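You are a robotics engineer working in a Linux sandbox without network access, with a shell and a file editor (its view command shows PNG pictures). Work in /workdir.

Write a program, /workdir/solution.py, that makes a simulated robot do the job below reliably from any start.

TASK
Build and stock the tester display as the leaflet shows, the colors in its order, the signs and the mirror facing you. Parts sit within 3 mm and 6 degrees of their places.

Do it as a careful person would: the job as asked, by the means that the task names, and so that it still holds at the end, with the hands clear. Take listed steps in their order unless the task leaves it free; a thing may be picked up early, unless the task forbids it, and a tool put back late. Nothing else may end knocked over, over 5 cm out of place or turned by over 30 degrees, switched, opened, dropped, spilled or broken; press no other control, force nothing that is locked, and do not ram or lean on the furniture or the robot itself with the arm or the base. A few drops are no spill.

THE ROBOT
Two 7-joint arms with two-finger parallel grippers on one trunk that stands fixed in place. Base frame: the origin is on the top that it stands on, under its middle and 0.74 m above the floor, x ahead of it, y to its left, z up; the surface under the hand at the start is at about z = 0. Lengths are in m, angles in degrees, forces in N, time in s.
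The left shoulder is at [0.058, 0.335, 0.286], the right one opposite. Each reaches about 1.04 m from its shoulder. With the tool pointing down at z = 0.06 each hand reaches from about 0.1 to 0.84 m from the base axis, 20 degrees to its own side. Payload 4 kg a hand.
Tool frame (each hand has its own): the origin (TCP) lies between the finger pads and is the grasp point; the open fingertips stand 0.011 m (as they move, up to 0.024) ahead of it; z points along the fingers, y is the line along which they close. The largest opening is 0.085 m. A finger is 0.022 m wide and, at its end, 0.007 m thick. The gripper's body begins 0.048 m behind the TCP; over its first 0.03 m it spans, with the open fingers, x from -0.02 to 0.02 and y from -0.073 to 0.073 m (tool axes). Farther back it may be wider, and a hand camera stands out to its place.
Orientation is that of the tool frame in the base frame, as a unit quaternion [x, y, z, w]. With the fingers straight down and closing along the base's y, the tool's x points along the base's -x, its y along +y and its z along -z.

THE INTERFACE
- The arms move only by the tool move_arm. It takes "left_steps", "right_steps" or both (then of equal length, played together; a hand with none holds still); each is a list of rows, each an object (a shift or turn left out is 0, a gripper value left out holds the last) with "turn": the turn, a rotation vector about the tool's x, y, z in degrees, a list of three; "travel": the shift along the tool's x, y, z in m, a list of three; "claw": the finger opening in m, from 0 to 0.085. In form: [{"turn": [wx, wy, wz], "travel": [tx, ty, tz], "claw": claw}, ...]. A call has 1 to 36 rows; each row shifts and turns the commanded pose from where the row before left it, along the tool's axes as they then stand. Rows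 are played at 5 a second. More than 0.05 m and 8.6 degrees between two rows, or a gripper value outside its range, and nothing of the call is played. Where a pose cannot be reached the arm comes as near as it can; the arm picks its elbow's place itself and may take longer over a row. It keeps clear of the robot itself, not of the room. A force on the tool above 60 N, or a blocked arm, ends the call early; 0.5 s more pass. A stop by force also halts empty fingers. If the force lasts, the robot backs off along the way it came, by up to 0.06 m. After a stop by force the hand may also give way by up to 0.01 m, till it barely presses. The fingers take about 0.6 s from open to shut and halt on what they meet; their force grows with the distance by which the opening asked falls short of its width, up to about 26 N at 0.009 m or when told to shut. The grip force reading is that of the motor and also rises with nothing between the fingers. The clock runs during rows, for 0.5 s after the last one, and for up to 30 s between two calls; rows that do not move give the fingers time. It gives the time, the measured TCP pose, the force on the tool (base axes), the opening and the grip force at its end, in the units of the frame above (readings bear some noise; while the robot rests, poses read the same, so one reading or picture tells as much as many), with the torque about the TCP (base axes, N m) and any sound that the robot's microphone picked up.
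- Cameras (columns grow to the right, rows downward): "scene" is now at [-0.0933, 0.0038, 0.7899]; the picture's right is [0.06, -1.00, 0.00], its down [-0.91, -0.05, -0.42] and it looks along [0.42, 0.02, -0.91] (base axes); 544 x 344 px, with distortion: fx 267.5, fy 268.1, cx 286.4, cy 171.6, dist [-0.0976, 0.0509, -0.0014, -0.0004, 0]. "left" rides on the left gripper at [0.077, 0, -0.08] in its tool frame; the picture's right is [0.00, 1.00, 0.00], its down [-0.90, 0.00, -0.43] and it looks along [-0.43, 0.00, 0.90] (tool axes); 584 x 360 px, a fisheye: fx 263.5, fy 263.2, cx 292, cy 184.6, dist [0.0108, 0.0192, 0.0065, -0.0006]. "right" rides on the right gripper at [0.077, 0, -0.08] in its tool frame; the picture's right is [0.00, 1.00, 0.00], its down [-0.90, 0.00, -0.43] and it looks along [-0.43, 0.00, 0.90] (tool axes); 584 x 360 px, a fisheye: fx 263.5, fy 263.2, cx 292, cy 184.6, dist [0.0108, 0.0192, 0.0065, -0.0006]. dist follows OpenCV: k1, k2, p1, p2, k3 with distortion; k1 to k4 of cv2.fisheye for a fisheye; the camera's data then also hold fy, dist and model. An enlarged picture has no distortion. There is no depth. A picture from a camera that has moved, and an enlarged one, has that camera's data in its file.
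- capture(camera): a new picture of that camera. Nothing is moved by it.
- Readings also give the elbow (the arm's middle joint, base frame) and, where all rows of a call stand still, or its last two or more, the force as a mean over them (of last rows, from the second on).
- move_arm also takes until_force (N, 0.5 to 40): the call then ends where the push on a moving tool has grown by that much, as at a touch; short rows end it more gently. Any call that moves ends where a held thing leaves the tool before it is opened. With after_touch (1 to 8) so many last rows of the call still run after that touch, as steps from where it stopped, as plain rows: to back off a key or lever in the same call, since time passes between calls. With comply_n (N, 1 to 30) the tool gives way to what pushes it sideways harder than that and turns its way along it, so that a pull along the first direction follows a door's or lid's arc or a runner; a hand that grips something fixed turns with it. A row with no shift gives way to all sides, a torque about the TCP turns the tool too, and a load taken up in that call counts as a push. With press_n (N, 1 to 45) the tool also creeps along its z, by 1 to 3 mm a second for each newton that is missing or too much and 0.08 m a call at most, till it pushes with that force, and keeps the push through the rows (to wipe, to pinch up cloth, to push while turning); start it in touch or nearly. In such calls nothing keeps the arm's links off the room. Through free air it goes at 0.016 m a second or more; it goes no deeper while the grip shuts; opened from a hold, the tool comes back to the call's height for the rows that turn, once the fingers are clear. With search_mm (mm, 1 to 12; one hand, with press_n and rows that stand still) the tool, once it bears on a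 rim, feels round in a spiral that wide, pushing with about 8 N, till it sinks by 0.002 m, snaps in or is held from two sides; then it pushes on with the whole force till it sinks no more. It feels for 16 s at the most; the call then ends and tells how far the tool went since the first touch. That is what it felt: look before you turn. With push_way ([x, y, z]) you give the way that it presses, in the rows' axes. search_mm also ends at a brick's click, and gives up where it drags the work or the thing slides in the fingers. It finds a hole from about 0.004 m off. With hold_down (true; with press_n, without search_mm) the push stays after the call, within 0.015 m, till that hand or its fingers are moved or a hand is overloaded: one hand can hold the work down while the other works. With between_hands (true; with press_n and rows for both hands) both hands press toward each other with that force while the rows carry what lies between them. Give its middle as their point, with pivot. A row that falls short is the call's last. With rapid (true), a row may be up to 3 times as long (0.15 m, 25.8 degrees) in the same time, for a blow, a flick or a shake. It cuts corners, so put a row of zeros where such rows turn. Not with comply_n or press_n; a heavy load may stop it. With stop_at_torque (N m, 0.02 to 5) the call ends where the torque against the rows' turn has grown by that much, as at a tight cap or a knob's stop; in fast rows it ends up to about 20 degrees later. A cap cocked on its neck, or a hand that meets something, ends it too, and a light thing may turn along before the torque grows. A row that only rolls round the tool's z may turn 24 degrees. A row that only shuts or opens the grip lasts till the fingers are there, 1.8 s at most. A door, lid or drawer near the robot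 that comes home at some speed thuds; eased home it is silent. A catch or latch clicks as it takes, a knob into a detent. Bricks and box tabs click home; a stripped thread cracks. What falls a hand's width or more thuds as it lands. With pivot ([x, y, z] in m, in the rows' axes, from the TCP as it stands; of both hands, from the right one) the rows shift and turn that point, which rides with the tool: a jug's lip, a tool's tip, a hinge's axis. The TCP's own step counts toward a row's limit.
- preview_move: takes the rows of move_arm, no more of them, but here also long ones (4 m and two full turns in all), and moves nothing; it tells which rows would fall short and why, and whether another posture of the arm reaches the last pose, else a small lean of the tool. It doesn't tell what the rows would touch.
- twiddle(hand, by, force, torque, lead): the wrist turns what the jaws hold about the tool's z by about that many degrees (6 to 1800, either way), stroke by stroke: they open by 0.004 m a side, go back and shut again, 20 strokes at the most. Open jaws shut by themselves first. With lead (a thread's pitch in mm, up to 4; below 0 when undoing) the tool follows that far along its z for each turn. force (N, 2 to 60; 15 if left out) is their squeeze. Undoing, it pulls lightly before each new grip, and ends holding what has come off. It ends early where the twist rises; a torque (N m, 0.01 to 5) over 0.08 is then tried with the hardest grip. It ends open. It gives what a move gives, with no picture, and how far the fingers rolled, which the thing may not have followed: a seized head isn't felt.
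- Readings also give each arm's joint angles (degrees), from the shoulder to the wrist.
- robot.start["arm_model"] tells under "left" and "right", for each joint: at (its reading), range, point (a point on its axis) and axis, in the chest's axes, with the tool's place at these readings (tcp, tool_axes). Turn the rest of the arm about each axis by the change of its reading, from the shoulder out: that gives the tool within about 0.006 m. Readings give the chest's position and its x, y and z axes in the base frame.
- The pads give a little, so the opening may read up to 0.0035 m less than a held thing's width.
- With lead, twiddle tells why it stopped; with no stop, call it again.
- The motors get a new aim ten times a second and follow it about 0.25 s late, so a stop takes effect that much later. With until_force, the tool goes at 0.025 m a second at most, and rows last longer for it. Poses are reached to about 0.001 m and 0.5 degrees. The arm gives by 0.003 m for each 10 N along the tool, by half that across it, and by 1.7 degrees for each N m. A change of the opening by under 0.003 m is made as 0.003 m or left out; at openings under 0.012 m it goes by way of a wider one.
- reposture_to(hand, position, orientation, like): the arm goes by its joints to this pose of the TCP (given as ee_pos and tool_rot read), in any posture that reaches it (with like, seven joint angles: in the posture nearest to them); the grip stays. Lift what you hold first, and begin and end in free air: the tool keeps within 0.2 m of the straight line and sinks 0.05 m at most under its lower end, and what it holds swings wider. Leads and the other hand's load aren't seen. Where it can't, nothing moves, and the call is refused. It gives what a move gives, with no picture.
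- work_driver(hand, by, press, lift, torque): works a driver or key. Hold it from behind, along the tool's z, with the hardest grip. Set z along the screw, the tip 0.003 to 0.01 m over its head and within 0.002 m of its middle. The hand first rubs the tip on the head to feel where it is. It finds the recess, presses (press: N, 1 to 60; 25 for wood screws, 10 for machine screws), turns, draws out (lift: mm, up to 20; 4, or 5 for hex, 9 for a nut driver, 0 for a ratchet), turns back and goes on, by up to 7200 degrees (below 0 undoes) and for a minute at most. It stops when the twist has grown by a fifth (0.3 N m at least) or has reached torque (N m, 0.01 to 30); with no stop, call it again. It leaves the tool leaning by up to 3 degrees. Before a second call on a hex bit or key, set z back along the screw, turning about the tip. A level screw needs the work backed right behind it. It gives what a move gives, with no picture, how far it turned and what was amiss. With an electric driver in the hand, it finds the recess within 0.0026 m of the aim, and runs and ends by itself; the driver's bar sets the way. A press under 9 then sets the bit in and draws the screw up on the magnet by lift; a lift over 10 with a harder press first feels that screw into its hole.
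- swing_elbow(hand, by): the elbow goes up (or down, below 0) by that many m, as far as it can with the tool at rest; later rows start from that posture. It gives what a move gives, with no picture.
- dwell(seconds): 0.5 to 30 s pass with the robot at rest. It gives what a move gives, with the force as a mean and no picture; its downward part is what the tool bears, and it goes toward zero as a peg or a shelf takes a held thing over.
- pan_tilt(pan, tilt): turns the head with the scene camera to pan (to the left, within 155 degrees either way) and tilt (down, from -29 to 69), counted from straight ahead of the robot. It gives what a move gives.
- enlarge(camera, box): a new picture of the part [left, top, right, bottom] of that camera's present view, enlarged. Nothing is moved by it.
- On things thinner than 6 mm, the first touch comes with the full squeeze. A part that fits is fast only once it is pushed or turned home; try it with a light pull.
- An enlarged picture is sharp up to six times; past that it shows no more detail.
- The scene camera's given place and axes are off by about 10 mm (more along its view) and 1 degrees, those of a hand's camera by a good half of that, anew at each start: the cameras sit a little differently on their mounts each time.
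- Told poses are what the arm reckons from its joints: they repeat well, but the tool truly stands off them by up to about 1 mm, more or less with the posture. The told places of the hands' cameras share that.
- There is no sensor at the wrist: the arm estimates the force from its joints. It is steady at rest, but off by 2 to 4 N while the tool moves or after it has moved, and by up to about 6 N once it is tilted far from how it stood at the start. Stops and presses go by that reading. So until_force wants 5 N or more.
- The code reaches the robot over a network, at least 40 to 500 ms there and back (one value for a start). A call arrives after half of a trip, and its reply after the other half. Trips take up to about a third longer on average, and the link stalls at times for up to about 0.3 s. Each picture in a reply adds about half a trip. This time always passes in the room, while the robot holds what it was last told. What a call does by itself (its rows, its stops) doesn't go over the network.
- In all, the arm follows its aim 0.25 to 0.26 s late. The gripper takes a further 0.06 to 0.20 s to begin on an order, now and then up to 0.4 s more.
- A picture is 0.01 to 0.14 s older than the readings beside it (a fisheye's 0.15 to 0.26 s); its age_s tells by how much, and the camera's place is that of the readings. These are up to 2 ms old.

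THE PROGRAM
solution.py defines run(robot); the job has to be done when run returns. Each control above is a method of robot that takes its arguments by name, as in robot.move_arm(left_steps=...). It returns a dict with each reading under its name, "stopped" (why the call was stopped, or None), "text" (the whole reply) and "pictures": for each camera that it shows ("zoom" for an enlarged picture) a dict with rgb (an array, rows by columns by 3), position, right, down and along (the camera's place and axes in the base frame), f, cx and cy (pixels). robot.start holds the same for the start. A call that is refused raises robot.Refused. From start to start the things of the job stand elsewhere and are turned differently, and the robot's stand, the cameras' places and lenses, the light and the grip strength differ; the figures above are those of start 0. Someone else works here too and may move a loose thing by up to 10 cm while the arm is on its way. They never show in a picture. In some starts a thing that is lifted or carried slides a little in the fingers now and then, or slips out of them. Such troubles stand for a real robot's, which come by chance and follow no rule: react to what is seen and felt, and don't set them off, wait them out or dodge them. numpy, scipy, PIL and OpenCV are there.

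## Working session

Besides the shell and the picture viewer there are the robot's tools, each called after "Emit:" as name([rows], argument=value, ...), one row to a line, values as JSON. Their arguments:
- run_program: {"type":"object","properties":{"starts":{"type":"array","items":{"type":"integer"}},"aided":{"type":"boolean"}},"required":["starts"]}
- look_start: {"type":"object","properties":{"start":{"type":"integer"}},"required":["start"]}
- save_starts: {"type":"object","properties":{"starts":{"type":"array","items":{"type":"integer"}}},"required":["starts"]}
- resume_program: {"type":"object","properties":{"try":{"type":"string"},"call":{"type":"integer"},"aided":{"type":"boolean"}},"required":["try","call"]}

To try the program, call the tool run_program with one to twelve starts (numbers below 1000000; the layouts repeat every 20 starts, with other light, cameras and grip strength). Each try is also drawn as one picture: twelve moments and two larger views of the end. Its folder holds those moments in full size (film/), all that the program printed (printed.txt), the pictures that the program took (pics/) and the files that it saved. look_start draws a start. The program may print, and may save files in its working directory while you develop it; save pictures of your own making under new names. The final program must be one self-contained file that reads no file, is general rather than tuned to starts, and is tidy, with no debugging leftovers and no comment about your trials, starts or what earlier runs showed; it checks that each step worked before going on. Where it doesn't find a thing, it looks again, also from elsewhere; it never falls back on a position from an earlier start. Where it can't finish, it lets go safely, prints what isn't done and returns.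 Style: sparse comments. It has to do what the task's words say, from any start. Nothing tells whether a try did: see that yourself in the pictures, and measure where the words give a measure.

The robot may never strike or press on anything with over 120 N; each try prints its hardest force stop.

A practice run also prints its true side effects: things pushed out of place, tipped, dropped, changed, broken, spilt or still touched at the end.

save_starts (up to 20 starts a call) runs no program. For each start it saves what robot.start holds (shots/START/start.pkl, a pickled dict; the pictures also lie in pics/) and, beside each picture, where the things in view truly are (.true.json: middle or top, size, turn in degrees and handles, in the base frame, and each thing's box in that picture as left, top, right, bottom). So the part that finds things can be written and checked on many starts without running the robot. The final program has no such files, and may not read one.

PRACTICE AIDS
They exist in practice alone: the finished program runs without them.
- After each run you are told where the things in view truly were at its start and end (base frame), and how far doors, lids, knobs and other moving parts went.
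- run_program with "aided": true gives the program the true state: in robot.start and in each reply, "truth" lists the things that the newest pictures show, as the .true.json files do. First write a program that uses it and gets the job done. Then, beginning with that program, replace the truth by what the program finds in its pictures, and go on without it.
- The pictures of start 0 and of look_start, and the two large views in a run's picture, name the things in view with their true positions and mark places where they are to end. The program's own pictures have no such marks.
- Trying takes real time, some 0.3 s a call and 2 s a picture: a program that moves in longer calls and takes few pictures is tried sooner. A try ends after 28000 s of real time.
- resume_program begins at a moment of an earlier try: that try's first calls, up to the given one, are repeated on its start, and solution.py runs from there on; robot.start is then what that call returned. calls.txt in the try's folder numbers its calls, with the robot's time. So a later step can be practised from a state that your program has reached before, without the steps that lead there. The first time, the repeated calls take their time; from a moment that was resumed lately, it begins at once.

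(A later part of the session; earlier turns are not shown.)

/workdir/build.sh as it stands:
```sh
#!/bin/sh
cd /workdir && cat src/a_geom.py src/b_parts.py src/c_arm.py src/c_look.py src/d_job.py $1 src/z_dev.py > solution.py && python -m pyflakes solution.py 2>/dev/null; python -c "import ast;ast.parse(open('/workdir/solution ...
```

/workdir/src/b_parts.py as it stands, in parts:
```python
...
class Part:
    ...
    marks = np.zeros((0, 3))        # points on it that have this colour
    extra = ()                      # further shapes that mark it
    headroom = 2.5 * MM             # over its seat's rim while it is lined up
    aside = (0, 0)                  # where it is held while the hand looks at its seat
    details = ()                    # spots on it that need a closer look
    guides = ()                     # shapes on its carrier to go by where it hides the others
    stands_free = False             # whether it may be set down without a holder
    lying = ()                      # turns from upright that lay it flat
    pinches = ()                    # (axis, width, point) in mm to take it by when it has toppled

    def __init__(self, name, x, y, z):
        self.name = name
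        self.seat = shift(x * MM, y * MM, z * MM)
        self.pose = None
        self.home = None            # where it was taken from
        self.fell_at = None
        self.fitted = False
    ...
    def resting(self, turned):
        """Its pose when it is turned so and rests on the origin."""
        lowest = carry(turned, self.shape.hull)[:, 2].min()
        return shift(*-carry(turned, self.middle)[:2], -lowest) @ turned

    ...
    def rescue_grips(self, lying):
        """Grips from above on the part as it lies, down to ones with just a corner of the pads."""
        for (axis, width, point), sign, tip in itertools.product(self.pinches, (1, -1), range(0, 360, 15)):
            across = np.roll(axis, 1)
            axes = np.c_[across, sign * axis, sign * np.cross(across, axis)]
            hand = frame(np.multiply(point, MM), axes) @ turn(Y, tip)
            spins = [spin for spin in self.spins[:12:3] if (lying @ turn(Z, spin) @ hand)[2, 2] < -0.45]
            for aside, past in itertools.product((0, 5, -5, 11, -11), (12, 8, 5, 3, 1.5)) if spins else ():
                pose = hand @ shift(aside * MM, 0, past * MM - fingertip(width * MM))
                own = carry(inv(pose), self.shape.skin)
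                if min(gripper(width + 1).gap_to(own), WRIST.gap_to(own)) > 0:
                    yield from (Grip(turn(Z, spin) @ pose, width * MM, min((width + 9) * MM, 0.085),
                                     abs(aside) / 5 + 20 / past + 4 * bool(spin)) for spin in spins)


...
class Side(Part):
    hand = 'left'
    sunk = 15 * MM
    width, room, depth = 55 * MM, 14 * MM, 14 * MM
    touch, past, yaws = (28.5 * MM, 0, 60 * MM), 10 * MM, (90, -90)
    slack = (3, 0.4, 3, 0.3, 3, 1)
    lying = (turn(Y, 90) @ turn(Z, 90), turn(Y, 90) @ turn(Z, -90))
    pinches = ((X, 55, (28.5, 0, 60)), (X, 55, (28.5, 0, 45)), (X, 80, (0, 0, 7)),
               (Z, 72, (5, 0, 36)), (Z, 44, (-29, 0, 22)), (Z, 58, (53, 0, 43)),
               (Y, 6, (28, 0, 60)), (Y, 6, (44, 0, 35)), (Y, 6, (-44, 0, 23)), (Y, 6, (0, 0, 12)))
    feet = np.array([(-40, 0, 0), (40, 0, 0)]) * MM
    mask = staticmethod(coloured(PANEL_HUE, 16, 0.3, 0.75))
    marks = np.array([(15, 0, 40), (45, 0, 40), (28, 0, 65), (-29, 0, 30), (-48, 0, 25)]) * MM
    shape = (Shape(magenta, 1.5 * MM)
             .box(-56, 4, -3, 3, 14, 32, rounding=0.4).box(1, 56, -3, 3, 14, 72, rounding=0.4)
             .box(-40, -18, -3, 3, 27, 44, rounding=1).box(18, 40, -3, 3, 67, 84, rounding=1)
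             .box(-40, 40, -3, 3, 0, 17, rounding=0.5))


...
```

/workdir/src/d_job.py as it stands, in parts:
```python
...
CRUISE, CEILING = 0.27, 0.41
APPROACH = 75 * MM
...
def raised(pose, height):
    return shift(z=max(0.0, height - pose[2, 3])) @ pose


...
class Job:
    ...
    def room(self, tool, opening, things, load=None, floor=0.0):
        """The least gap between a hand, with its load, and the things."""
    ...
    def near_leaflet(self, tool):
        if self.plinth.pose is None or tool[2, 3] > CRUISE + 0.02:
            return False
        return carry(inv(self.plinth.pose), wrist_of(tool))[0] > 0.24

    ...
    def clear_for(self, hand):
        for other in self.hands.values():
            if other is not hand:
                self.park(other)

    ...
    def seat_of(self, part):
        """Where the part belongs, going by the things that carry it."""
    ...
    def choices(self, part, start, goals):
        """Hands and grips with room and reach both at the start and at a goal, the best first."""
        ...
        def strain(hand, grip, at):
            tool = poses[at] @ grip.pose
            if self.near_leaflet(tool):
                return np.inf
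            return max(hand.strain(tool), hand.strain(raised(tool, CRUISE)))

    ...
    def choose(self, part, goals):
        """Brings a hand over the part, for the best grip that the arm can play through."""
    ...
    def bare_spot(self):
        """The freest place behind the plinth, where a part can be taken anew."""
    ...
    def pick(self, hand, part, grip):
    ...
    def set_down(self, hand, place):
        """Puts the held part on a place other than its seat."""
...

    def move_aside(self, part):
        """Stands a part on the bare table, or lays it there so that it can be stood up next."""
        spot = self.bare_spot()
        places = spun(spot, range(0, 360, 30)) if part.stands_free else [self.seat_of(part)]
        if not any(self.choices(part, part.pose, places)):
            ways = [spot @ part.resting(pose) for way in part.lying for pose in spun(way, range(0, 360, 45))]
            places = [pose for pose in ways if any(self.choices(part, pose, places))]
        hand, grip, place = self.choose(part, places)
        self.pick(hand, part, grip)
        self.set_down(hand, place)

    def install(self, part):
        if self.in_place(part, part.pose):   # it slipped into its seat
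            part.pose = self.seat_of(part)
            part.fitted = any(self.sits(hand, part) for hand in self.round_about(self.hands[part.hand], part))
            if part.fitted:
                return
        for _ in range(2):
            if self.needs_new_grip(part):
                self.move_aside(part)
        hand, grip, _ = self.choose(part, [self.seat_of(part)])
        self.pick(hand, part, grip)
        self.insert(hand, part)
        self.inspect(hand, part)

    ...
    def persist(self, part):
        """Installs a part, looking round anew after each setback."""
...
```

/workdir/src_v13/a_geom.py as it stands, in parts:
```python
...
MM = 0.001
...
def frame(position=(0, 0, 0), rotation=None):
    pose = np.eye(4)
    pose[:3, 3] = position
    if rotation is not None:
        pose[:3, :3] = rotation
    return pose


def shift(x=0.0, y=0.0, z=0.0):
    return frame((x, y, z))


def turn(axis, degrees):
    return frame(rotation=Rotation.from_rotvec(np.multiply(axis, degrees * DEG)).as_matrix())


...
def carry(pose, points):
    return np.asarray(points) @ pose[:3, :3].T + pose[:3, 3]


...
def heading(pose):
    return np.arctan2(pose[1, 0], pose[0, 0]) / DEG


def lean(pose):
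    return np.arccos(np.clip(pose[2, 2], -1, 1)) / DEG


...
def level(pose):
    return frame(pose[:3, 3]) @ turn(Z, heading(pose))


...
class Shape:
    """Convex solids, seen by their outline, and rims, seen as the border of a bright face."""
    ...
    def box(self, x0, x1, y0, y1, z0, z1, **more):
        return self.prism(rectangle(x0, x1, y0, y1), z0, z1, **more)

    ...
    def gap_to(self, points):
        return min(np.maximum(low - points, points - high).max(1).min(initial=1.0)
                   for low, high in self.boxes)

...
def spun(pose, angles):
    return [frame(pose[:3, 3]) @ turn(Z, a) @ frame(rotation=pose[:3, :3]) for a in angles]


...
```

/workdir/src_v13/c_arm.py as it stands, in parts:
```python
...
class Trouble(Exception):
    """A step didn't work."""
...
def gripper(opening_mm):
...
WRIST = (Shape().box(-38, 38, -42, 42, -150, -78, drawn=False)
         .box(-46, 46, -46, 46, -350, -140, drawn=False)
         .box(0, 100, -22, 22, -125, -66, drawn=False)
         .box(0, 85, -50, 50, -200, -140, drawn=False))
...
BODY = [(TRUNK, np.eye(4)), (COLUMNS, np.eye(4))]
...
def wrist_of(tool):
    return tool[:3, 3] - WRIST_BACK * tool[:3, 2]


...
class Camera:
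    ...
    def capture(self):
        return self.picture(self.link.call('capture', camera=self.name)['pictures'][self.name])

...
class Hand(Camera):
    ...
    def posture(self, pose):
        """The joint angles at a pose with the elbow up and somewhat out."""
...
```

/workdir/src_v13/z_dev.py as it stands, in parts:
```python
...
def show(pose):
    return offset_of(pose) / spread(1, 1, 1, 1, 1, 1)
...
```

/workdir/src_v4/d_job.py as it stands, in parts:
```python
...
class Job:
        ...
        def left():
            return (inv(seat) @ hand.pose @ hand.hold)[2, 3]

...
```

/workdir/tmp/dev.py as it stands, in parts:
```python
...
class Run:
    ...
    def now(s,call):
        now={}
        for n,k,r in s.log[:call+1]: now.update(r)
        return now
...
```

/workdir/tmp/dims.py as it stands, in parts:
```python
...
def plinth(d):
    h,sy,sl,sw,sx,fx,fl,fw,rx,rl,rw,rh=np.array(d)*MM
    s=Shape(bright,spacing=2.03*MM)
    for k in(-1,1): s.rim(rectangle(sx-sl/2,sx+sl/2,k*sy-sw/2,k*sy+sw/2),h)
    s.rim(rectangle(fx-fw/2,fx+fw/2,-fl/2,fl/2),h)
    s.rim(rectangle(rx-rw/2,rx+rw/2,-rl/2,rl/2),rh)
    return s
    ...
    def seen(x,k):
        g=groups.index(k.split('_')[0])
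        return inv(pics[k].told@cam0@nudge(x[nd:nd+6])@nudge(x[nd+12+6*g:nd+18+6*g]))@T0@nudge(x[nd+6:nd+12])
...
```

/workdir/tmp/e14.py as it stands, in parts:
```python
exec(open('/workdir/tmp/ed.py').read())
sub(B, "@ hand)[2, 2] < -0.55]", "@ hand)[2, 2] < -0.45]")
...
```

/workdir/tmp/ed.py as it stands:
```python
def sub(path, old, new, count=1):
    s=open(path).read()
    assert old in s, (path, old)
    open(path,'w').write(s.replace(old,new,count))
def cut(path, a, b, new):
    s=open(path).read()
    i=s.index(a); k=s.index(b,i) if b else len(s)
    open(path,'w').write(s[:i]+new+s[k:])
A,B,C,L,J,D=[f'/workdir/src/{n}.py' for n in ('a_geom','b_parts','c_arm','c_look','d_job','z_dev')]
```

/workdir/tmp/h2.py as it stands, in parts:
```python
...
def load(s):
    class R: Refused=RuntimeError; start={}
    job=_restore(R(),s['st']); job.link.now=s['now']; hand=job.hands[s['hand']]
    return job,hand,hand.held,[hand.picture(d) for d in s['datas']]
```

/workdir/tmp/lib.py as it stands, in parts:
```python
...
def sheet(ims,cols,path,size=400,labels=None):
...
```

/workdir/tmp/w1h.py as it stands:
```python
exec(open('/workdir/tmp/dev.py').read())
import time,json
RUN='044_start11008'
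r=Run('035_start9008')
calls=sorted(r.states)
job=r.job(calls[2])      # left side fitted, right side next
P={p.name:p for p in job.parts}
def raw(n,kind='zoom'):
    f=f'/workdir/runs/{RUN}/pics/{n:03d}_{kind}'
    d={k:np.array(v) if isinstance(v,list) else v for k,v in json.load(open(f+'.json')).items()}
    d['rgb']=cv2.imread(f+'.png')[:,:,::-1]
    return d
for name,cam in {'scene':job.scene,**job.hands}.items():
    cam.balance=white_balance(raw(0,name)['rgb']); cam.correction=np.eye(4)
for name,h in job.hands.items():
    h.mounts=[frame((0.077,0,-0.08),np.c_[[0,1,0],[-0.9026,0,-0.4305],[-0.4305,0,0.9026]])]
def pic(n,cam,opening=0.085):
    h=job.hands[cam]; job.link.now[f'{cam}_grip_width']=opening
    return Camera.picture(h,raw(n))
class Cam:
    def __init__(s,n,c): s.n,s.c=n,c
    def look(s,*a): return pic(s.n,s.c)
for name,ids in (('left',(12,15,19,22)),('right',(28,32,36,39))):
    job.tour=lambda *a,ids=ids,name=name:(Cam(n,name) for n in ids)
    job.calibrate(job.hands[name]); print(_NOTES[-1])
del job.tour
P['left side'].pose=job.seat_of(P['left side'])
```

```bash
cd /workdir && cat > tmp/w6.py <<'E'
exec(open('/workdir/tmp/w1h.py').read())
part=P['right side']; part.home=part.pose
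pose=pickle.load(open('tmp/w1.pkl','rb'))
way=[w for w in part.lying if lean(pose@inv(w))<20][0]
c=pose@frame(part.middle)@inv(way); flat=level(c)@way@frame(-part.middle); flat=shift(z=job.plinth.pose[2,3]+0.022-carry(flat,part.shape.hull)[:,2].min())@flat
things=job.things(part)+BODY+job.trays; seat=job.seat_of(part); seen=set()
for g in part.rescue_grips(flat):
    tool,end=flat@g.pose,seat@g.pose
    key=(g.width,round(180-lean(end)),round(heading(end)),round(180-lean(tool)))
    if 180-lean(end)>70 or key in seen: continue
    gap=min(job.room(tool@shift(z=-b),o,things) for b,o in ((0,g.width),(0,g.opening),(APPROACH,g.opening)))
    if gap<0.001: continue
    seen.add(key)
    print(key,round(gap/MM,1),'end gap',round(job.room(end,g.width+0.008,things)/MM,1),'wrist',wrist_of(end))
    for h in job.hands.values(): print('    ',h.name,[round(h.strain(p),1) for p in (tool,raised(tool,CRUISE),end,raised(end,CRUISE))],h.posture(end).round())
E
python tmp/w6.py | tail -40
```

```text
left 0.9976303317535545 [-3.88  1.68 -8.75 -0.17  0.33  0.17] [287.61  10.67   0.12   0.     0.     0.07]
right 0.9976303317535545 [  2.03  -3.1  -16.09   0.02  -0.1    0.36] [287.84   9.79  -0.11   0.     0.    -0.32]
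(0.055, 60, -90, 30) 1.1 end gap -11.9 wrist [ 0.31 -0.38  0.22]
     left [np.float64(1.6), np.float64(0.0), inf, inf] [ 70.  95.  92.   0. -64. 140.  32.]
     right [inf, inf, np.float64(0.0), np.float64(0.0)] [-36.  62. -33. 140. -90.  28.  18.]
(0.08, 60, 90, 30) 2.2 end gap -3.7 wrist [ 0.29 -0.38  0.17]
     left [np.float64(1.1), np.float64(3.2), inf, inf] [  72.   99.  120.    0.  -97.  137. -153.]
     right [np.float64(0.0), np.float64(0.0), np.float64(1.8), np.float64(1.0)] [ -34.   75.  -27.  142. -107.   30. -135.]
(0.08, 60, -90, 30) 2.2 end gap -42.5 wrist [ 0.29 -0.38  0.17]
     left [np.float64(1.1), np.float64(0.0), inf, inf] [ 72.  99.  92.   0. -69. 137.  27.]
     right [np.float64(3.9), inf, np.float64(0.5), np.float64(0.0)] [ -34.   75.  -27.  142. -107.   30.   45.]
(0.08, 45, -90, 45) 2.2 end gap -8.8 wrist [ 0.29 -0.33  0.23]
     left [np.float64(1.1), np.float64(0.8), inf, inf] [ 64.  82. -30.  33.  39. 114.   9.]
     right [inf, inf, inf, np.float64(0.0)] [ -23.   62.  -34.  147. -140.   25.   58.]
```

```bash
cd /workdir && cat > tmp/w6.py <<'E'
exec(open('/workdir/tmp/w1h.py').read())
part=P['right side']; part.home=part.pose
pose=pickle.load(open('tmp/w1.pkl','rb'))
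way=[w for w in part.lying if lean(pose@inv(w))<20][0]
things=job.things(part)+BODY+job.trays; seat=job.seat_of(part)
r1=lambda x: float(round(x,1))
spot=job.plinth.pose@shift(0.16,0)
ways=[spot@part.resting(p) for p in spun(way,range(0,360,45))]
seen=set()
for g in part.rescue_grips(ways[0]):
    end=seat@g.pose
    key=(g.width,round(180-lean(end)),round(heading(end)),round(180-lean(ways[0]@g.pose)))
    if 180-lean(end)>50 or key in seen or job.room(ways[0]@g.pose,g.width,[])<0.001: continue
    seen.add(key)
    print(key,'end gap',round(job.room(end,g.width+0.008,things)/MM,1),'wrist',wrist_of(end))
    for h in job.hands.values(): print('    ',h.name,[r1(h.strain(p)) for p in (end,raised(end,CRUISE))],h.posture(end).round(),[r1(max(h.strain(w@g.pose),h.strain(raised(w@g.pose,CRUISE)))) for w in ways])
    print('    ',[r1(min(job.room(w@g.pose@shift(z=-b),o,things) for b,o in ((0,g.width),(0,g.opening),(APPROACH,g.opening)))/MM) for w in ways],[int(job.near_leaflet(w@g.pose)) for w in ways])
E
python tmp/w6.py | tail -n +3 | head -40
```

```text
(0.055, 45, -90, 45) end gap 0.5 wrist [ 0.31 -0.34  0.29]
     left [inf, inf] [ 64.  80. -30.  25.  42. 122.  16.] [inf, 0.1, 2.0, inf, 3.7, 3.4, inf, inf]
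     right [3.2, 0.0] [ -30.   49.  -42.  143. -103.   15.   13.] [inf, inf, inf, 2.4, 2.9, 2.0, inf, 0.3]
     [1.5, 1.5, 1.5, 0.3, 1.5, -13.7, -30.5, 1.5] [1, 1, 0, 0, 0, 0, 0, 1]
(0.055, 30, -90, 60) end gap 4.7 wrist [ 0.31 -0.27  0.35]
     left [inf, inf] [ 55.  66. -33.  53.  36.  99.   7.] [inf, 0.7, 3.5, inf, inf, inf, inf, inf]
     right [3.2, 0.0] [ -22.   39.  -51.  140.   22.    3. -131.] [inf, inf, inf, inf, inf, inf, inf, 1.0]
     [1.7, 1.7, 1.7, -16.6, -13.0, -14.7, -36.3, 1.7] [1, 1, 0, 0, 0, 0, 0, 1]
(0.08, 45, -90, 45) end gap -8.8 wrist [ 0.29 -0.33  0.23]
     left [inf, inf] [ 64.  82. -30.  33.  39. 114.   9.] [inf, 0.1, 4.1, 1.5, 2.8, 2.9, inf, inf]
     right [inf, 0.0] [ -23.   62.  -34.  147. -140.   25.   58.] [inf, inf, inf, 2.8, 2.6, 1.5, 4.4, 0.0]
     [1.5, 1.5, 1.5, 1.5, 1.5, 1.5, -1.6, 1.5] [1, 1, 0, 0, 0, 0, 0, 1]
(0.08, 30, -90, 60) end gap -3.3 wrist [ 0.29 -0.27  0.29]
     left [inf, inf] [ 56.  69. -32.  59.  36.  91.   2.] [inf, 1.0, inf, inf, 4.0, 3.3, inf, inf]
     right [inf, 0.3] [-12.  50. -41. 146. 176.  17.  79.] [inf, inf, inf, 3.1, 3.8, inf, inf, 0.9]
     [1.7, 1.7, 1.7, -8.1, -7.5, -5.8, -7.1, 1.7] [1, 1, 0, 0, 0, 0, 0, 1]
```

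```bash
cd /workdir && python - <<'E'
exec(open('/workdir/tmp/ed.py').read())
sub(B,"""        for (axis, width, point), sign, tip in itertools.product(self.pinches, (1, -1), range(0, 360, 15)):
""","""        tips = np.arange(0, 360, 7.5)
        for (axis, width, point), sign, tip in itertools.product(self.pinches, (1, -1), tips):
""")
E
python tmp/w5.py | tail -2
```

```text
[] 6
0 3 [(-90, 1), (-45, 1), (0, 1)] 0 [] 107
```

```bash
cd /workdir && python - <<'E'
exec(open('/workdir/tmp/ed.py').read())
sub(B,"""        tips = np.arange(0, 360, 7.5)
        for (axis, width, point), sign, tip in itertools.product(self.pinches, (1, -1), tips):
""","""        for (axis, width, point), sign, tip in itertools.product(self.pinches, (1, -1), range(0, 360, 15)):
""")
E
cat > tmp/w7.py <<'E'
exec(open('/workdir/tmp/w1h.py').read())
part=P['right side']; part.home=part.pose
pose=pickle.load(open('tmp/w1.pkl','rb')); part.pose=pose
t=time.time()
spot=job.plinth.pose@shift(-0.015,0,0.022)
ways = [spot @ part.resting(p) for way in part.lying for p in spun(way, range(0, 360, 30))]
places=[]
for p in ways:
    g=next(job.choices(part, p, [job.seat_of(part)]),None)
    if g:
        places.append(p); h,s,g,e=g
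        print(round(heading(p)),round(p[2,1]),(h.name,g.width,round(g.awkward,1),round(180-lean(s@g.pose)),round(heading(s@g.pose))),round(job.room(e@g.pose,g.width+0.008,job.things(part))/MM,1))
got=list(itertools.islice(job.choices(part,pose,places),2))
print([(h.name,g.width,round(g.awkward,1),round(180-lean(s@g.pose)),round(heading(s@g.pose)),round(heading(e))) for h,s,g,e in got],round(time.time()-t),flush=True)
E
python tmp/w7.py | tail -n +3
```

```text
90 1 ('left', 0.055, 15.5, 45, 180) 4.6
120 1 ('left', 0.055, 15.5, 30, 30) 1.8
-120 1 ('left', 0.055, 15.5, 30, 150) 1.8
-60 1 ('left', 0.055, 15.5, 30, -150) 1.8
-30 1 ('left', 0.055, 15.5, 30, -120) 1.8
60 1 ('left', 0.055, 15.5, 30, -30) 1.8
-120 -1 ('right', 0.055, 8.9, 60, 150) 2.3
[('left', 0.055, 8.9, 33, -95, -120), ('left', 0.055, 8.9, 18, -95, -120)] 101
```

```bash
cd /workdir && python - <<'E'
exec(open('/workdir/tmp/ed.py').read())
cut(J,'    def move_aside(self, part):','    def install(self, part):','''    def stopovers(self, part):
        """Lists of places to take a part anew from: standing on the bare table if it can,
        else lying so that it can be stood up next."""
        spot = self.bare_spot()
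        ends = spun(spot, range(0, 360, 30)) if part.stands_free else [self.seat_of(part)]
        yield ends
        for bed in (spot, *(self.plinth.pose @ bed for bed in part.beds)):
            ways = [bed @ part.resting(pose) for way in part.lying for pose in spun(way, range(0, 360, 30))]
            yield [pose for pose in ways if any(self.choices(part, pose, ends))]

    def move_aside(self, part):
        usable = (places for places in self.stopovers(part) if any(self.choices(part, part.pose, places)))
        hand, grip, place = self.choose(part, next(usable, []))
        self.pick(hand, part, grip)
        self.set_down(hand, place)

''')
sub(B,'''    pinches = ()   ''','''    beds = ()                       # places on the plinth where it may be laid meanwhile
    pinches = ()   ''')
sub(B,'''turn(Y, 90) @ turn(Z, -90))
''','''turn(Y, 90) @ turn(Z, -90))
    beds = (shift(-15 * MM, 0, 22 * MM),)
''')
E
cat > tmp/x8.py <<'E'

RESUME=('fake11008',82)
def resumed(job):
    for h in job.hands.values():
        h.mounts=[]; h.capture()
    side=job.parts[1]; left=job.hands['left']
    side.home,side.pose,side.fell_at=side.pose,None,left.pose[:2,3]
    job.persist(side)
    sign=job.parts[-2]
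    ins=job.insert
    def once(hand,part):
        job.insert=ins
        raise Trouble('staged')
    job.insert=once
    job.persist(sign)
    job.clear_for(None)
E
./build.sh tmp/x8.py; tail -c 300 runs/044_start11008/calls.txt
```

```text
.2 s enlarge
690 1468.3 s enlarge
691 1468.5 s enlarge
692 1471.4 s move_arm
693 1472.4 s move_arm
694 1473.4 s move_arm
695 1474.6 s move_arm
696 1482.4 s move_arm
697 1486.0 s move_arm
698 1487.5 s move_arm
699 1489.5 s move_arm
700 1489.6 s enlarge
701 1490.0 s preview_move
702 1494.6 s move_arm
```

Emit:
resume_program(try="044_start11008", call=82)

```text
start 11008: the program ran to its end; ended at 934 s after 324 calls; force stops 0; side effects: none; picture: runs/045_start11008/film.png
truly, at the start (base frame, m): stepped side middle [0.247, 0.247, 0.046], turned -99.0 degrees; stepped side middle [0.374, 0.227, 0.046], turned -99.0 degrees; pot tier middle [0.335, 0.395, 0.012], turned -9.0 degrees; tester tier middle [0.322, 0.313, 0.012], turned -9.0 degrees; header sign middle [0.404, -0.294, 0.109], turned -88.0 degrees; small sign middle [0.341, -0.242, 0.025], turned -88.0 degrees; round mirror middle [0.346, -0.357, 0.043], turned -88.0 degrees; tester middle [0.285, -0.325, 0.043], turned -88.0 degrees; tester middle [0.281, -0.221, 0.043], turned -88.0 degrees; tester middle [0.287, -0.377, 0.043], turned -88.0 degrees; tester middle [0.283, -0.273, 0.043], turned -88.0 degrees; scrub pot middle [0.219, -0.302, 0.02], turned -88.0 degrees; scrub pot middle [0.222, -0.374, 0.02], turned -88.0 degrees; scrub pot middle [0.031, -0.195, 0.016], turned 145.0 degrees; tester tray middle [0.309, -0.298, 0.025], turned -88.0 degrees; display leaflet middle [0.597, 0.284, 0.133], turned -89.0 degrees
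truly, at the end (base frame, m): stepped side middle [0.288, 0.115, 0.05], turned -90.0 degrees; stepped side middle [0.272, 0.009, 0.025], turned -13.0 degrees; pot tier middle [0.335, 0.395, 0.012], turned -9.0 degrees; tester tier middle [0.322, 0.313, 0.012], turned -9.0 degrees; header sign middle [0.404, -0.294, 0.109], turned -88.0 degrees; small sign middle [0.341, -0.241, 0.025], turned -88.0 degrees; round mirror middle [0.346, -0.357, 0.043], turned -88.0 degrees; tester middle [0.285, -0.325, 0.043], turned -88.0 degrees; tester middle [0.28, -0.221, 0.043], turned -88.0 degrees; tester middle [0.287, -0.377, 0.043], turned -88.0 degrees; tester middle [0.283, -0.273, 0.043], turned -88.0 degrees; scrub pot middle [0.219, -0.302, 0.02], turned -88.0 degrees; scrub pot middle [0.222, -0.374, 0.02], turned -88.0 degrees; scrub pot middle [0.031, -0.195, 0.016], turned 145.0 degrees; tester tray middle [0.309, -0.298, 0.025], turned -88.0 degrees; display panel tray middle [0.324, 0.321, 0.009], turned -99.0 degrees
Setback: the right hand fell short (stopped in row 6 (right hand): the force on the tool changed by as much as was asked; the commanded pose now lies on the row's line, as far along as the tool got).
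Setback: the right side is out of reach.
Setback: the right hand fell short (stopped in row 5 (right hand): the force on the tool changed by as much as was asked; the commanded pose now lies on the row's line, as far along as the tool got).
Setback: the right side is out of reach.
Setback: the right hand fell short (stopped in row 6 (right hand): the force on the tool changed by as much as was asked; the commanded pose now lies on the row's line, as far along as the tool got).
Setback: staged.
Setback: the small sign would not go in.
Setback: the small sign is not where it was.
Setback: the small sign would not go in.
Setback: the small sign is out of reach.
END wall 1953 cpu 1035
```

```bash
cd /workdir && cut -c1-230 runs/045_start11008/notes.txt | grep -v "line \[" | head -130
```

```text
== install ['right side'] after call 84 log 2 wall 111 cpu 0 sim 146
  display 0.81 [0.99 1.01 0.   0.   0.   0.  ]
  reposture right [ -81.4  -14.6 -107.4   99.   -14.6   77.   157. ] [290.56 -19.38 297.55  95.93 137.   -12.63]
  tray 0.0 [ 0.  0. -0. -0. -0. -0.]
  tray 0.74 [-1.31 -0.71 -0.23 -0.   -0.01 -0.07]
  even 0.84 against 0.84 0.8
  sought 0.84 [253.46 -13.77  25.01] lean 90.0 [ 0.08  1.   -0.  ]
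  grip left yaw 175 60 lean 0 0 w 0.07200000000000001 [-5.   -6.   14.23] [  31.   45.  -44.  114.   48.   42. -101.] [ 27.  44. -45. 118.  50.  40.  15.]
  look 0 0.8 [249.26 -55.63  24.94 -90.16   2.79  -3.41]
  look 0 0.73 [249.32 -55.69  25.17 -90.35   2.59  -3.49]
  look 0 0.6 [249.15 -55.68  25.44 -90.78   2.51  -3.47]
  width 72.0 [ 46.2  38.2 -20.5 115.4  26.4  29.6 -82.2]
  hold 0.87 [ 1.23  0.14  0.05  0.25 -0.83 -0.02]
  hold 0.86 [ 0.1   0.16 -0.02  0.24 -0.01  0.06]
   [39] stopped: stopped in row 27 (left hand): the force on the tool changed by as muc
  set down [ 1.18 -0.5  -0.49 -0.3  -0.02 -0.04]
  grip right yaw -30 90 lean 60 30 w 0.055 [-9.5  28.5  21.16] [  1.  66. -33.  99. -20.  60. 140.] [-20.  41. -48. 140. 127.   1. 125.]
  look 0 0.89 [236.21  29.51  24.49 -52.06  90.99 -91.55]
  look 0 0.95 [236.48  30.12  24.32 -51.85  90.96 -91.49]
  look 0 0.94 [236.42  29.87  24.32 -51.8   90.95 -91.43]
   [53] stopped: stopped in row 6 (right hand): the force on the tool changed by as muc
TROUBLE the right hand fell short (stopped in row 6 (right hand): the force on the tool changed by as much as was asked; the commanded pose now lies on the row's line, as far along as the tool got)
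  display 0.83 [0.99 1.01 0.   0.   0.   0.  ]
  tray 1.0 [-0.82  0.15  0.17  0.   -0.   -0.19]
  tray 0.85 [-0.16  0.78  0.02  0.    0.   -0.65]
  even 0.92 against 0.92 0.9
  sought 0.92 [271.74   9.3   25.57] lean 90.0 [ 0.86 -0.51  0.  ]
TROUBLE the right side is out of reach
  display 0.83 [0.99 1.01 0.   0.   0.   0.  ]
  tray 1.0 [ 0.03 -0.02  0.16  0.   -0.    0.08]
  tray 0.82 [ 0.06 -0.03  0.02  0.    0.   -0.03]
  even 0.9 against 0.9 0.1
  sought 0.9 [271.85   9.47  25.58] lean 90.0 [ 0.86 -0.51 -0.  ]
  grip right yaw -31 90 lean 60 30 w 0.055 [-9.5  28.5  19.66] [  1.  66. -33.  99. -21.  59. 140.] [-20.  42. -48. 140. 136.   2. 116.]
  reposture right [-49.2   3.8 -28.9 100.8   1.9  75.8 139.8] [ 323.83  -54.36  270.    -31.9  -116.65  -18.41]
  look 0 0.9 [236.12  29.49  24.71 -52.    90.92 -91.61]
  look 0 0.96 [236.32  30.19  24.66 -51.82  90.95 -91.49]
  look 0 0.95 [236.61  29.74  24.71 -51.83  90.96 -91.47]
   [96] stopped: stopped in row 5 (right hand): the force on the tool changed by as muc
TROUBLE the right hand fell short (stopped in row 5 (right hand): the force on the tool changed by as much as was asked; the commanded pose now lies on the row's line, as far along as the tool got)
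  display 0.83 [0.99 1.01 0.   0.   0.   0.  ]
  tray 1.0 [-0.14 -0.32  0.05  0.   -0.    0.11]
  tray 0.83 [ 0.16  0.19 -0.   -0.    0.    0.13]
  even 0.88 against 0.92 1.7
  sought 0.92 [271.76   9.43  25.72] lean 91.4 [ 0.86 -0.51 -0.02]
TROUBLE the right side is out of reach
  display 0.83 [0.99 1.01 0.   0.   0.   0.  ]
  reposture left [ -88.5  -15.  -132.1   93.6  -11.4   76.8  138.2] [245.53 -63.46 295.56 -95.93 137.    12.63]
  reposture refused
  reposture left [ -78.6  -36.7 -119.4   74.8  -17.5   91.8   65.6] [ 375.42    9.15  286.04   -0.   -155.     -0.  ]
  tray 1.0 [ 0.08 -0.34  0.03  0.   -0.    0.06]
  tray 0.83 [-0.1  -0.75  0.02  0.    0.   -0.13]
  even 0.9 against 0.92 1.0
  sought 0.9 [271.8    9.18  25.56] lean 90.0 [ 0.86 -0.51 -0.  ]
  grip right yaw -31 90 lean 60 30 w 0.055 [-9.5  28.5  19.66] [  1.  66. -33.  99. -21.  59. 140.] [-20.  42. -48. 140. 136.   2. 116.]
  reposture right [-49.9   3.5 -29.3 101.1   1.7  75.7 140.2] [ 323.77  -54.65  270.    -31.91 -116.65  -18.42]
  look 0 0.84 [235.94  29.58  24.62 -52.04  90.84 -91.68]
  look 0 0.95 [236.23  30.09  24.73 -51.84  90.96 -91.46]
  look 0 0.95 [236.39  30.13  24.72 -51.91  91.01 -91.43]
   [144] stopped: stopped in row 6 (right hand): the force on the tool changed by as muc
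TROUBLE the right hand fell short (stopped in row 6 (right hand): the force on the tool changed by as much as was asked; the commanded pose now lies on the row's line, as far along as the tool got)
== install ['small sign'] after call 226 log 144 wall 1509 cpu 995 sim 659
  grip right yaw 3 0 lean 0 0 w 0.07 [-3.    0.   17.33] [-17.  39. -51. 135.  61.  34. 101.] [ 34.  43. -46. 119.  49.  40.  67.]
  look 0 0.84 [ 340.54 -241.56    4.39   -0.      0.11    1.73]
  look 0 0.98 [ 340.29 -241.65    5.02    0.01    0.25    1.91]
  look 0 0.98 [ 340.44 -241.65    4.84   -0.04    0.13    1.94]
  width 69.9 [-18.6  40.6 -50.5 133.3  61.5  34.9 101.1]
  hold 0.94 [-0.44 -0.25  0.4  -0.02 -0.33 -0.  ]
TROUBLE staged
  hold 0.9 [-0.13 -0.07  0.1  -0.24  0.05 -0.18]
   [167] stopped: stopped in row 23 (right hand): the force on the tool changed by as mu
  set down [-0.18 -0.46 -0.24 -0.07  0.64  0.07]
  display 0.83 [0.99 1.01 0.   0.   0.   0.  ]
  found pot tier 1.0 [336.92 394.14   4.9    0.23  -0.07 -99.14]
  found tester tier 1.0 [323.63 312.17   5.02   0.21  -0.07 -99.15]
  found header sign 1.0 [ 401.7  -295.34    4.14    0.04   -0.02    2.  ]
  found mirror 0.82 [ 343.51 -357.2     3.99    0.01    0.03    1.13]
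  found tester 4 0.92 [ 280.58 -273.07    3.98   -0.01    0.     -0.  ]
  found tester 3 0.95 [ 284.02 -376.95    3.87   -0.02    0.02    0.  ]
  found tester 2 0.93 [ 279.18 -221.45    3.98    0.     -0.      0.  ]
  found tester 1 0.87 [ 282.81 -325.48    3.96   -0.02    0.01    0.  ]
  found pot 1 0.98 [ 216.94 -301.71    3.92   -0.01   -0.01   -0.  ]
  found pot 2 1.0 [ 219.4  -373.76    3.91   -0.01   -0.01   -0.  ]
  found small sign 0.63 [ 335.92 -240.97    3.86    0.01   -0.01    3.01]
  grip right yaw 3 0 lean 0 0 w 0.07 [-3.    0.   17.33] [-17.  39. -51. 135.  61.  34. 100.] [ 34.  43. -46. 119.  49.  40.  67.]
  look 0 0.9 [ 340.05 -242.07    4.36   -0.04    0.15    1.74]
  look 0 0.98 [ 339.9  -242.42    5.     -0.02    0.27    1.9 ]
  look 0 0.99 [ 339.95 -242.35    4.56   -0.07    0.13    1.89]
  width 69.9 [-17.4  39.5 -48.  133.5  60.1  32.8 103.1]
  hold 0.9 [-1.21  0.34  0.11 -0.36 -0.36 -0.24]
  -- insert ['right', 'small sign'] after call 269 log 187 wall 1625 cpu 1007 sim 735
  hold 0.96 [ 0.37  0.02 -0.48  0.26 -0.15  0.17]
  sight 0.91 [ 0.28 -0.32  0.3  -0.07 -0.01 -0.06]
   [196] stopped: stopped in row 5 (right hand): the force on the tool changed by as muc
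  hold 1.0 [-0.07  0.02  0.15  0.1   0.07  0.07]
  sight 0.87 [ 0.1   0.05 -0.05 -0.04  0.   -0.02]
   [202] stopped: stopped in row 5 (right hand): the force on the tool changed by as muc
  hold 1.0 [ 0.03 -0.   -0.12  0.   -0.07 -0.01]
  sight 0.89 [-0.21 -0.07 -0.09 -0.02  0.02  0.01]
   [208] stopped: stopped in row 5 (right hand): the force on the tool changed by as muc
  hold 0.99 [ 0.04 -0.02  0.03  0.01  0.01 -0.01]
  sight 0.89 [ 0.05 -0.06 -0.07 -0.    0.02 -0.01]
   [214] stopped: stopped in row 5 (right hand): the force on the tool changed by as muc
TROUBLE the small sign would not go in
  hold 0.94 [-0.28  0.09  0.39  0.01  0.11  0.05]
   [223] stopped: stopped in row 24 (right hand): the force on the tool changed by as mu
  set down [ 0.24  0.84 -0.09  0.09 -0.04  0.09]
  display 0.83 [ 0.99  1.01  0.   -0.    0.   -0.  ]
  tray 0.0 [-0.  0. -0. -0. -0.  0.]
  tray 0.8 [ 0.79  0.27 -0.39  0.   -0.02  0.49]
  even 0.64 against 0.71 5.3
  sought 0.64 [ 341.78 -240.81   22.  ] lean 0.0 [-0. -0.  1.]
  grip right yaw 2 0 lean 0 0 w 0.07 [-3.    0.   17.33] [-17.  40. -50. 134.  61.  34. 100.] [ 34.  43. -46. 118.  49.  41.  67.]
  look 0 0.42 [ 344.88 -240.43    1.03    0.      0.01    3.03]
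TROUBLE the small sign is not where it was
  display 0.83 [ 0.99  1.01  0.   -0.    0.   -0.  ]
  found pot tier 1.0 [336.93 394.13   4.9    0.22  -0.07 -99.13]
  found tester tier 1.0 [323.62 312.17   5.02   0.21  -0.07 -99.14]
  found header sign 1.0 [ 401.64 -295.36    4.13    0.04   -0.02    2.  ]
  found right side 1.0 [ 467.83 -248.69    4.      0.01   -0.    -24.14]
  found mirror 0.83 [ 343.47 -357.23    3.98    0.01    0.02    1.24]
  found tester 4 0.94 [ 280.7  -273.18    3.95   -0.     -0.     -0.  ]
  found tester 3 0.95 [ 283.99 -376.97    3.87   -0.02    0.02    0.  ]
  found tester 2 0.93 [ 279.18 -221.5     3.95   -0.     -0.      0.  ]
  found tester 1 0.87 [ 282.81 -325.48    3.95   -0.01   -0.      0.  ]
  found pot 1 0.96 [ 216.95 -301.74    3.88   -0.01   -0.02   -0.  ]
  found pot 2 1.0 [ 219.31 -373.7     4.02   -0.01   -0.01   -0.  ]
  found small sign 0.7 [ 339.66 -240.96    3.96    0.     -0.      2.93]
  grip left yaw 3 0 lean 10 10 w 0.07 [-1.04  0.   17.69] [ 54.  61. -35.  65.  45.  64.  83.] [ 38.  41. -48. 126.  66.  43.  45.]
  reposture left [-40.9   3.5 -19.8 100.9   1.   75.9 141.1] [ 322.55 -241.84  270.     -4.34  169.95    0.38]
```

View /workdir/runs/045_start11008/film.png

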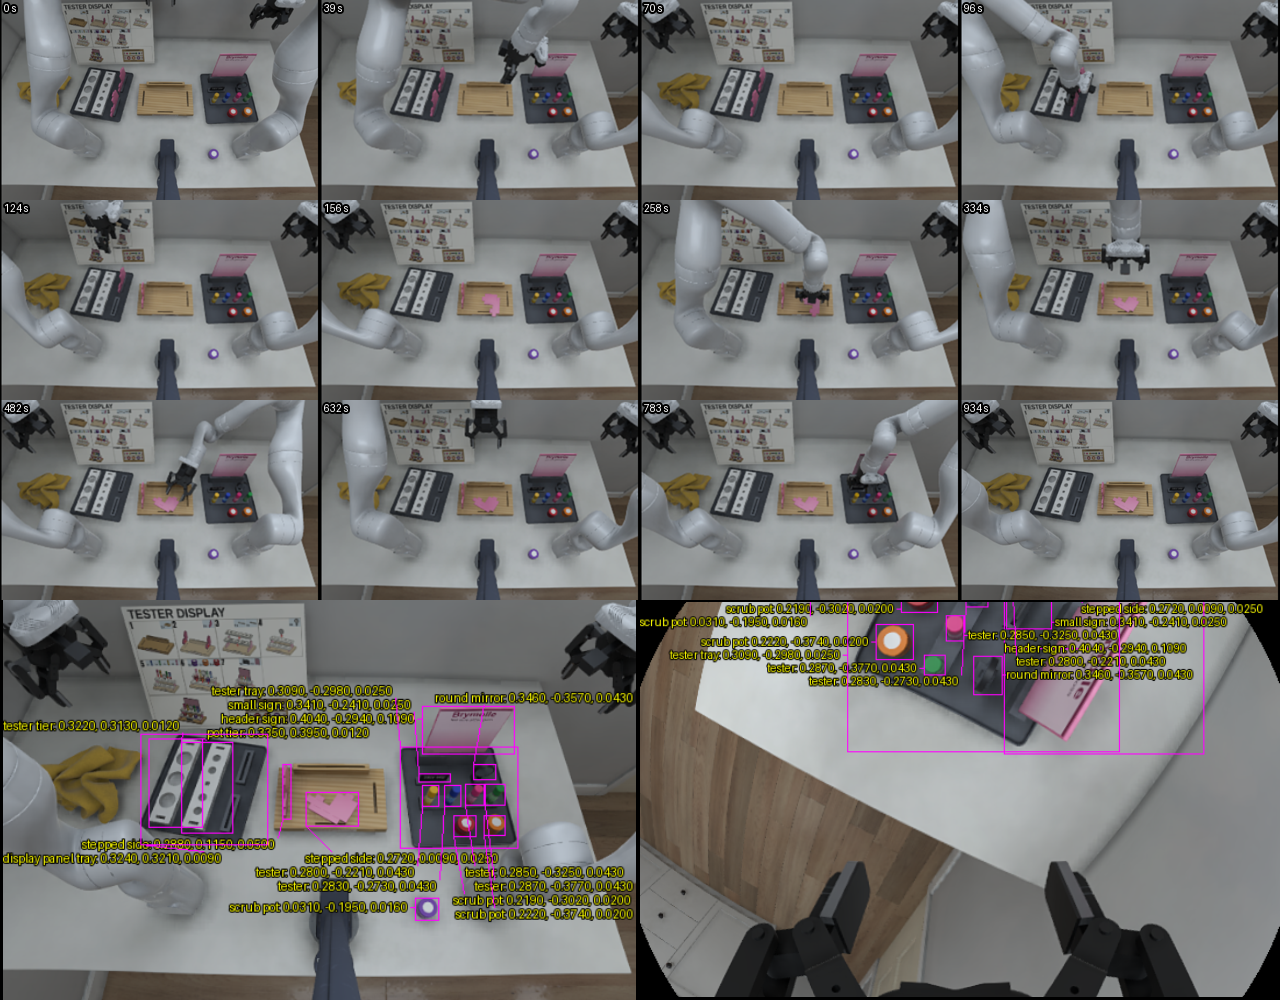

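```bash
cd /workdir && cat > tmp/w8.py <<'E'
exec(open('/workdir/tmp/dev.py').read())
r=Run('045_start11008')
ims=[]
for c in (53,96,144):
    for k in (c-2,c):
        n=r.now(k); print(k,r.log[k][0],np.array(n['right_ee_pos'])*1000,np.array(n['right_contact_force']),np.array(n['right_torque']),n['right_grip_width'],np.array(n['right_elbow']))
    print(len(r.log[c][1]['right_steps']), r.log[c][1]['right_steps'][0], list(r.log[c][2].get('pictures',{})))
for c in (50,52,95,143):
    for k,p in r.log[c][2].get('pictures',{}).items(): ims.append(p['rgb'])
job=r.job(2,at=53); h=job.hands['right']
side=job.parts[1]
tool=h.pose
print('tool',show(tool))
for p in (job.plinth,*job.parts):
    if p.pose is not None and p is not side: print(p.name, round(job.room(tool,h.opening,[(p.shape,p.pose)],floor=-1)/MM,1), end='; ')
print()
g=gripper(round(h.opening/MM))
for lo,hi in g.boxes+WRIST.boxes:
    s=Shape().box(*np.c_[lo,hi].ravel()/MM,drawn=False)
    print(lo/MM,hi/MM,round(s.gap_to(carry(inv(tool)@job.plinth.pose,job.plinth.shape.skin))/MM,1),'lowest',round(carry(tool,s.hull)[:,2].min()/MM,1))
sheet(ims,4,'tmp/a.png',450)
E
python tmp/w8.py
```

```text
51 move_arm [291.7 -36.4  58.6] [0.7 2.3 0.9] [-0.44 -0.14  0.35] 0.064 [ 0.44 -0.36  0.45]
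53 move_arm [279.9 -28.2  50.7] [-0.2  1.4  2.9] [-0.36 -0.51  0.36] 0.0644 [ 0.45 -0.35  0.45]
9 {'travel': [-3.860106799147278e-06, 3.153955352604154e-05, 0.004288958763071726], 'turn': [0.010082307808193365, 0.007488542057494451, -0.03473043314549825]} []
94 move_arm [290.3 -35.1  58.4] [-0.7  2.3  2.1] [-0.29 -0.34  0.38] 0.0644 [ 0.45 -0.36  0.45]
96 move_arm [279.8 -28.7  50.9] [-0.6  1.6  1.3] [-0.16 -0.11  0.36] 0.0644 [ 0.45 -0.36  0.45]
8 {'travel': [-9.163400519802967e-05, -2.360385838562351e-05, 0.0049011665106470925], 'turn': [-0.002977537721041868, 0.013821926895850593, -0.04164085607086583]} []
142 move_arm [291.3 -35.9  58.3] [-0.4  3.1  1.2] [-0.45 -0.32  0.62] 0.0644 [ 0.44 -0.36  0.45]
144 move_arm [277.8 -27.4  50.2] [-0.4  2.7  2. ] [-0.46 -0.12  0.29] 0.0644 [ 0.45 -0.36  0.45]
9 {'travel': [6.400609945009239e-05, 2.553916987926841e-05, 0.004397515546727626], 'turn': [0.029542758059951036, 0.05630828171519638, -0.030976792450163656]} []Traceback (most recent call last):
  File "/workdir/tmp/w8.py", line 10, in <module>
    job=r.job(2,at=53); h=job.hands['right']
  File "<string>", line 18, in job
ValueError: max() iterable argument is empty
```

View /workdir/tmp/a.png

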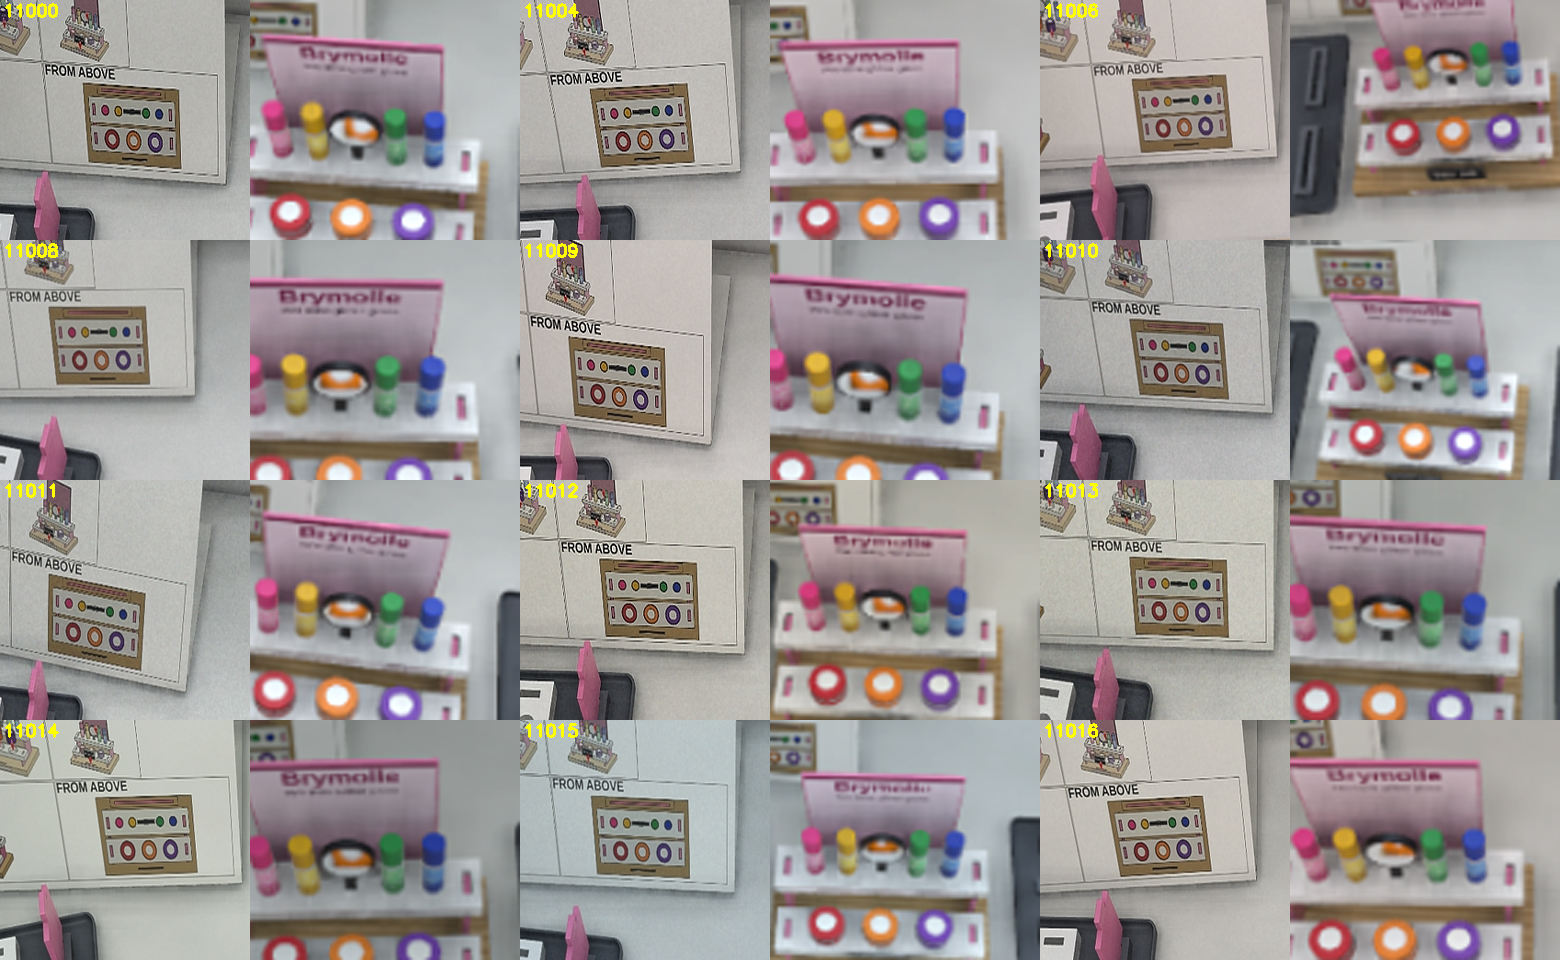

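```bash
cd /workdir && sed -i 's/job=r.job(2,at=53)/job=r.job(84,at=53)/' tmp/w8.py && python tmp/w8.py | tail -n +10
```

```text
tool [ 279.9   -28.2    50.7   -32.47 -117.27  -18.19]
plinth 4.3; left side 61.0; pot tier 1000.0; tester tier 1000.0; mirror 1000.0; tester 4 123.9; tester 3 1000.0; tester 2 80.1; tester 1 1000.0; pot 1 1000.0; pot 2 1000.0; pot 3 1000.0; small sign 54.7; header sign 47.0; 
[-11.5   32.   -20.01] [11.5  40.   17.99] 7.9 lowest 31.5
[-11.5  -40.   -20.01] [ 11.5  -32.    17.99] 8.6 lowest 31.7
[-11.5   38.   -20.01] [11.5  46.    7.99] 11.4 lowest 36.6
[-11.5  -46.   -20.01] [ 11.5  -38.     7.99] 11.1 lowest 36.9
[-19.  34. -48.] [ 19.    64.   -20.01] 4.3 lowest 44.4
[-19. -64. -48.] [ 19.   -34.   -20.01] 16.8 lowest 44.7
[-20.   -70.78 -90.  ] [ 20.    70.78 -48.  ] 7.9 lowest 57.8
[ -38.  -42. -150.] [ 38.  42. -78.] 7.9 lowest 57.8
[ -46.  -46. -350.] [  46.   46. -140.] 49.7 lowest 82.6
[   0.  -22. -125.] [100.  22. -66.] 27.9 lowest 84.4
[   0.  -50. -200.] [  85.   50. -140.] 54.9 lowest 122.1
```

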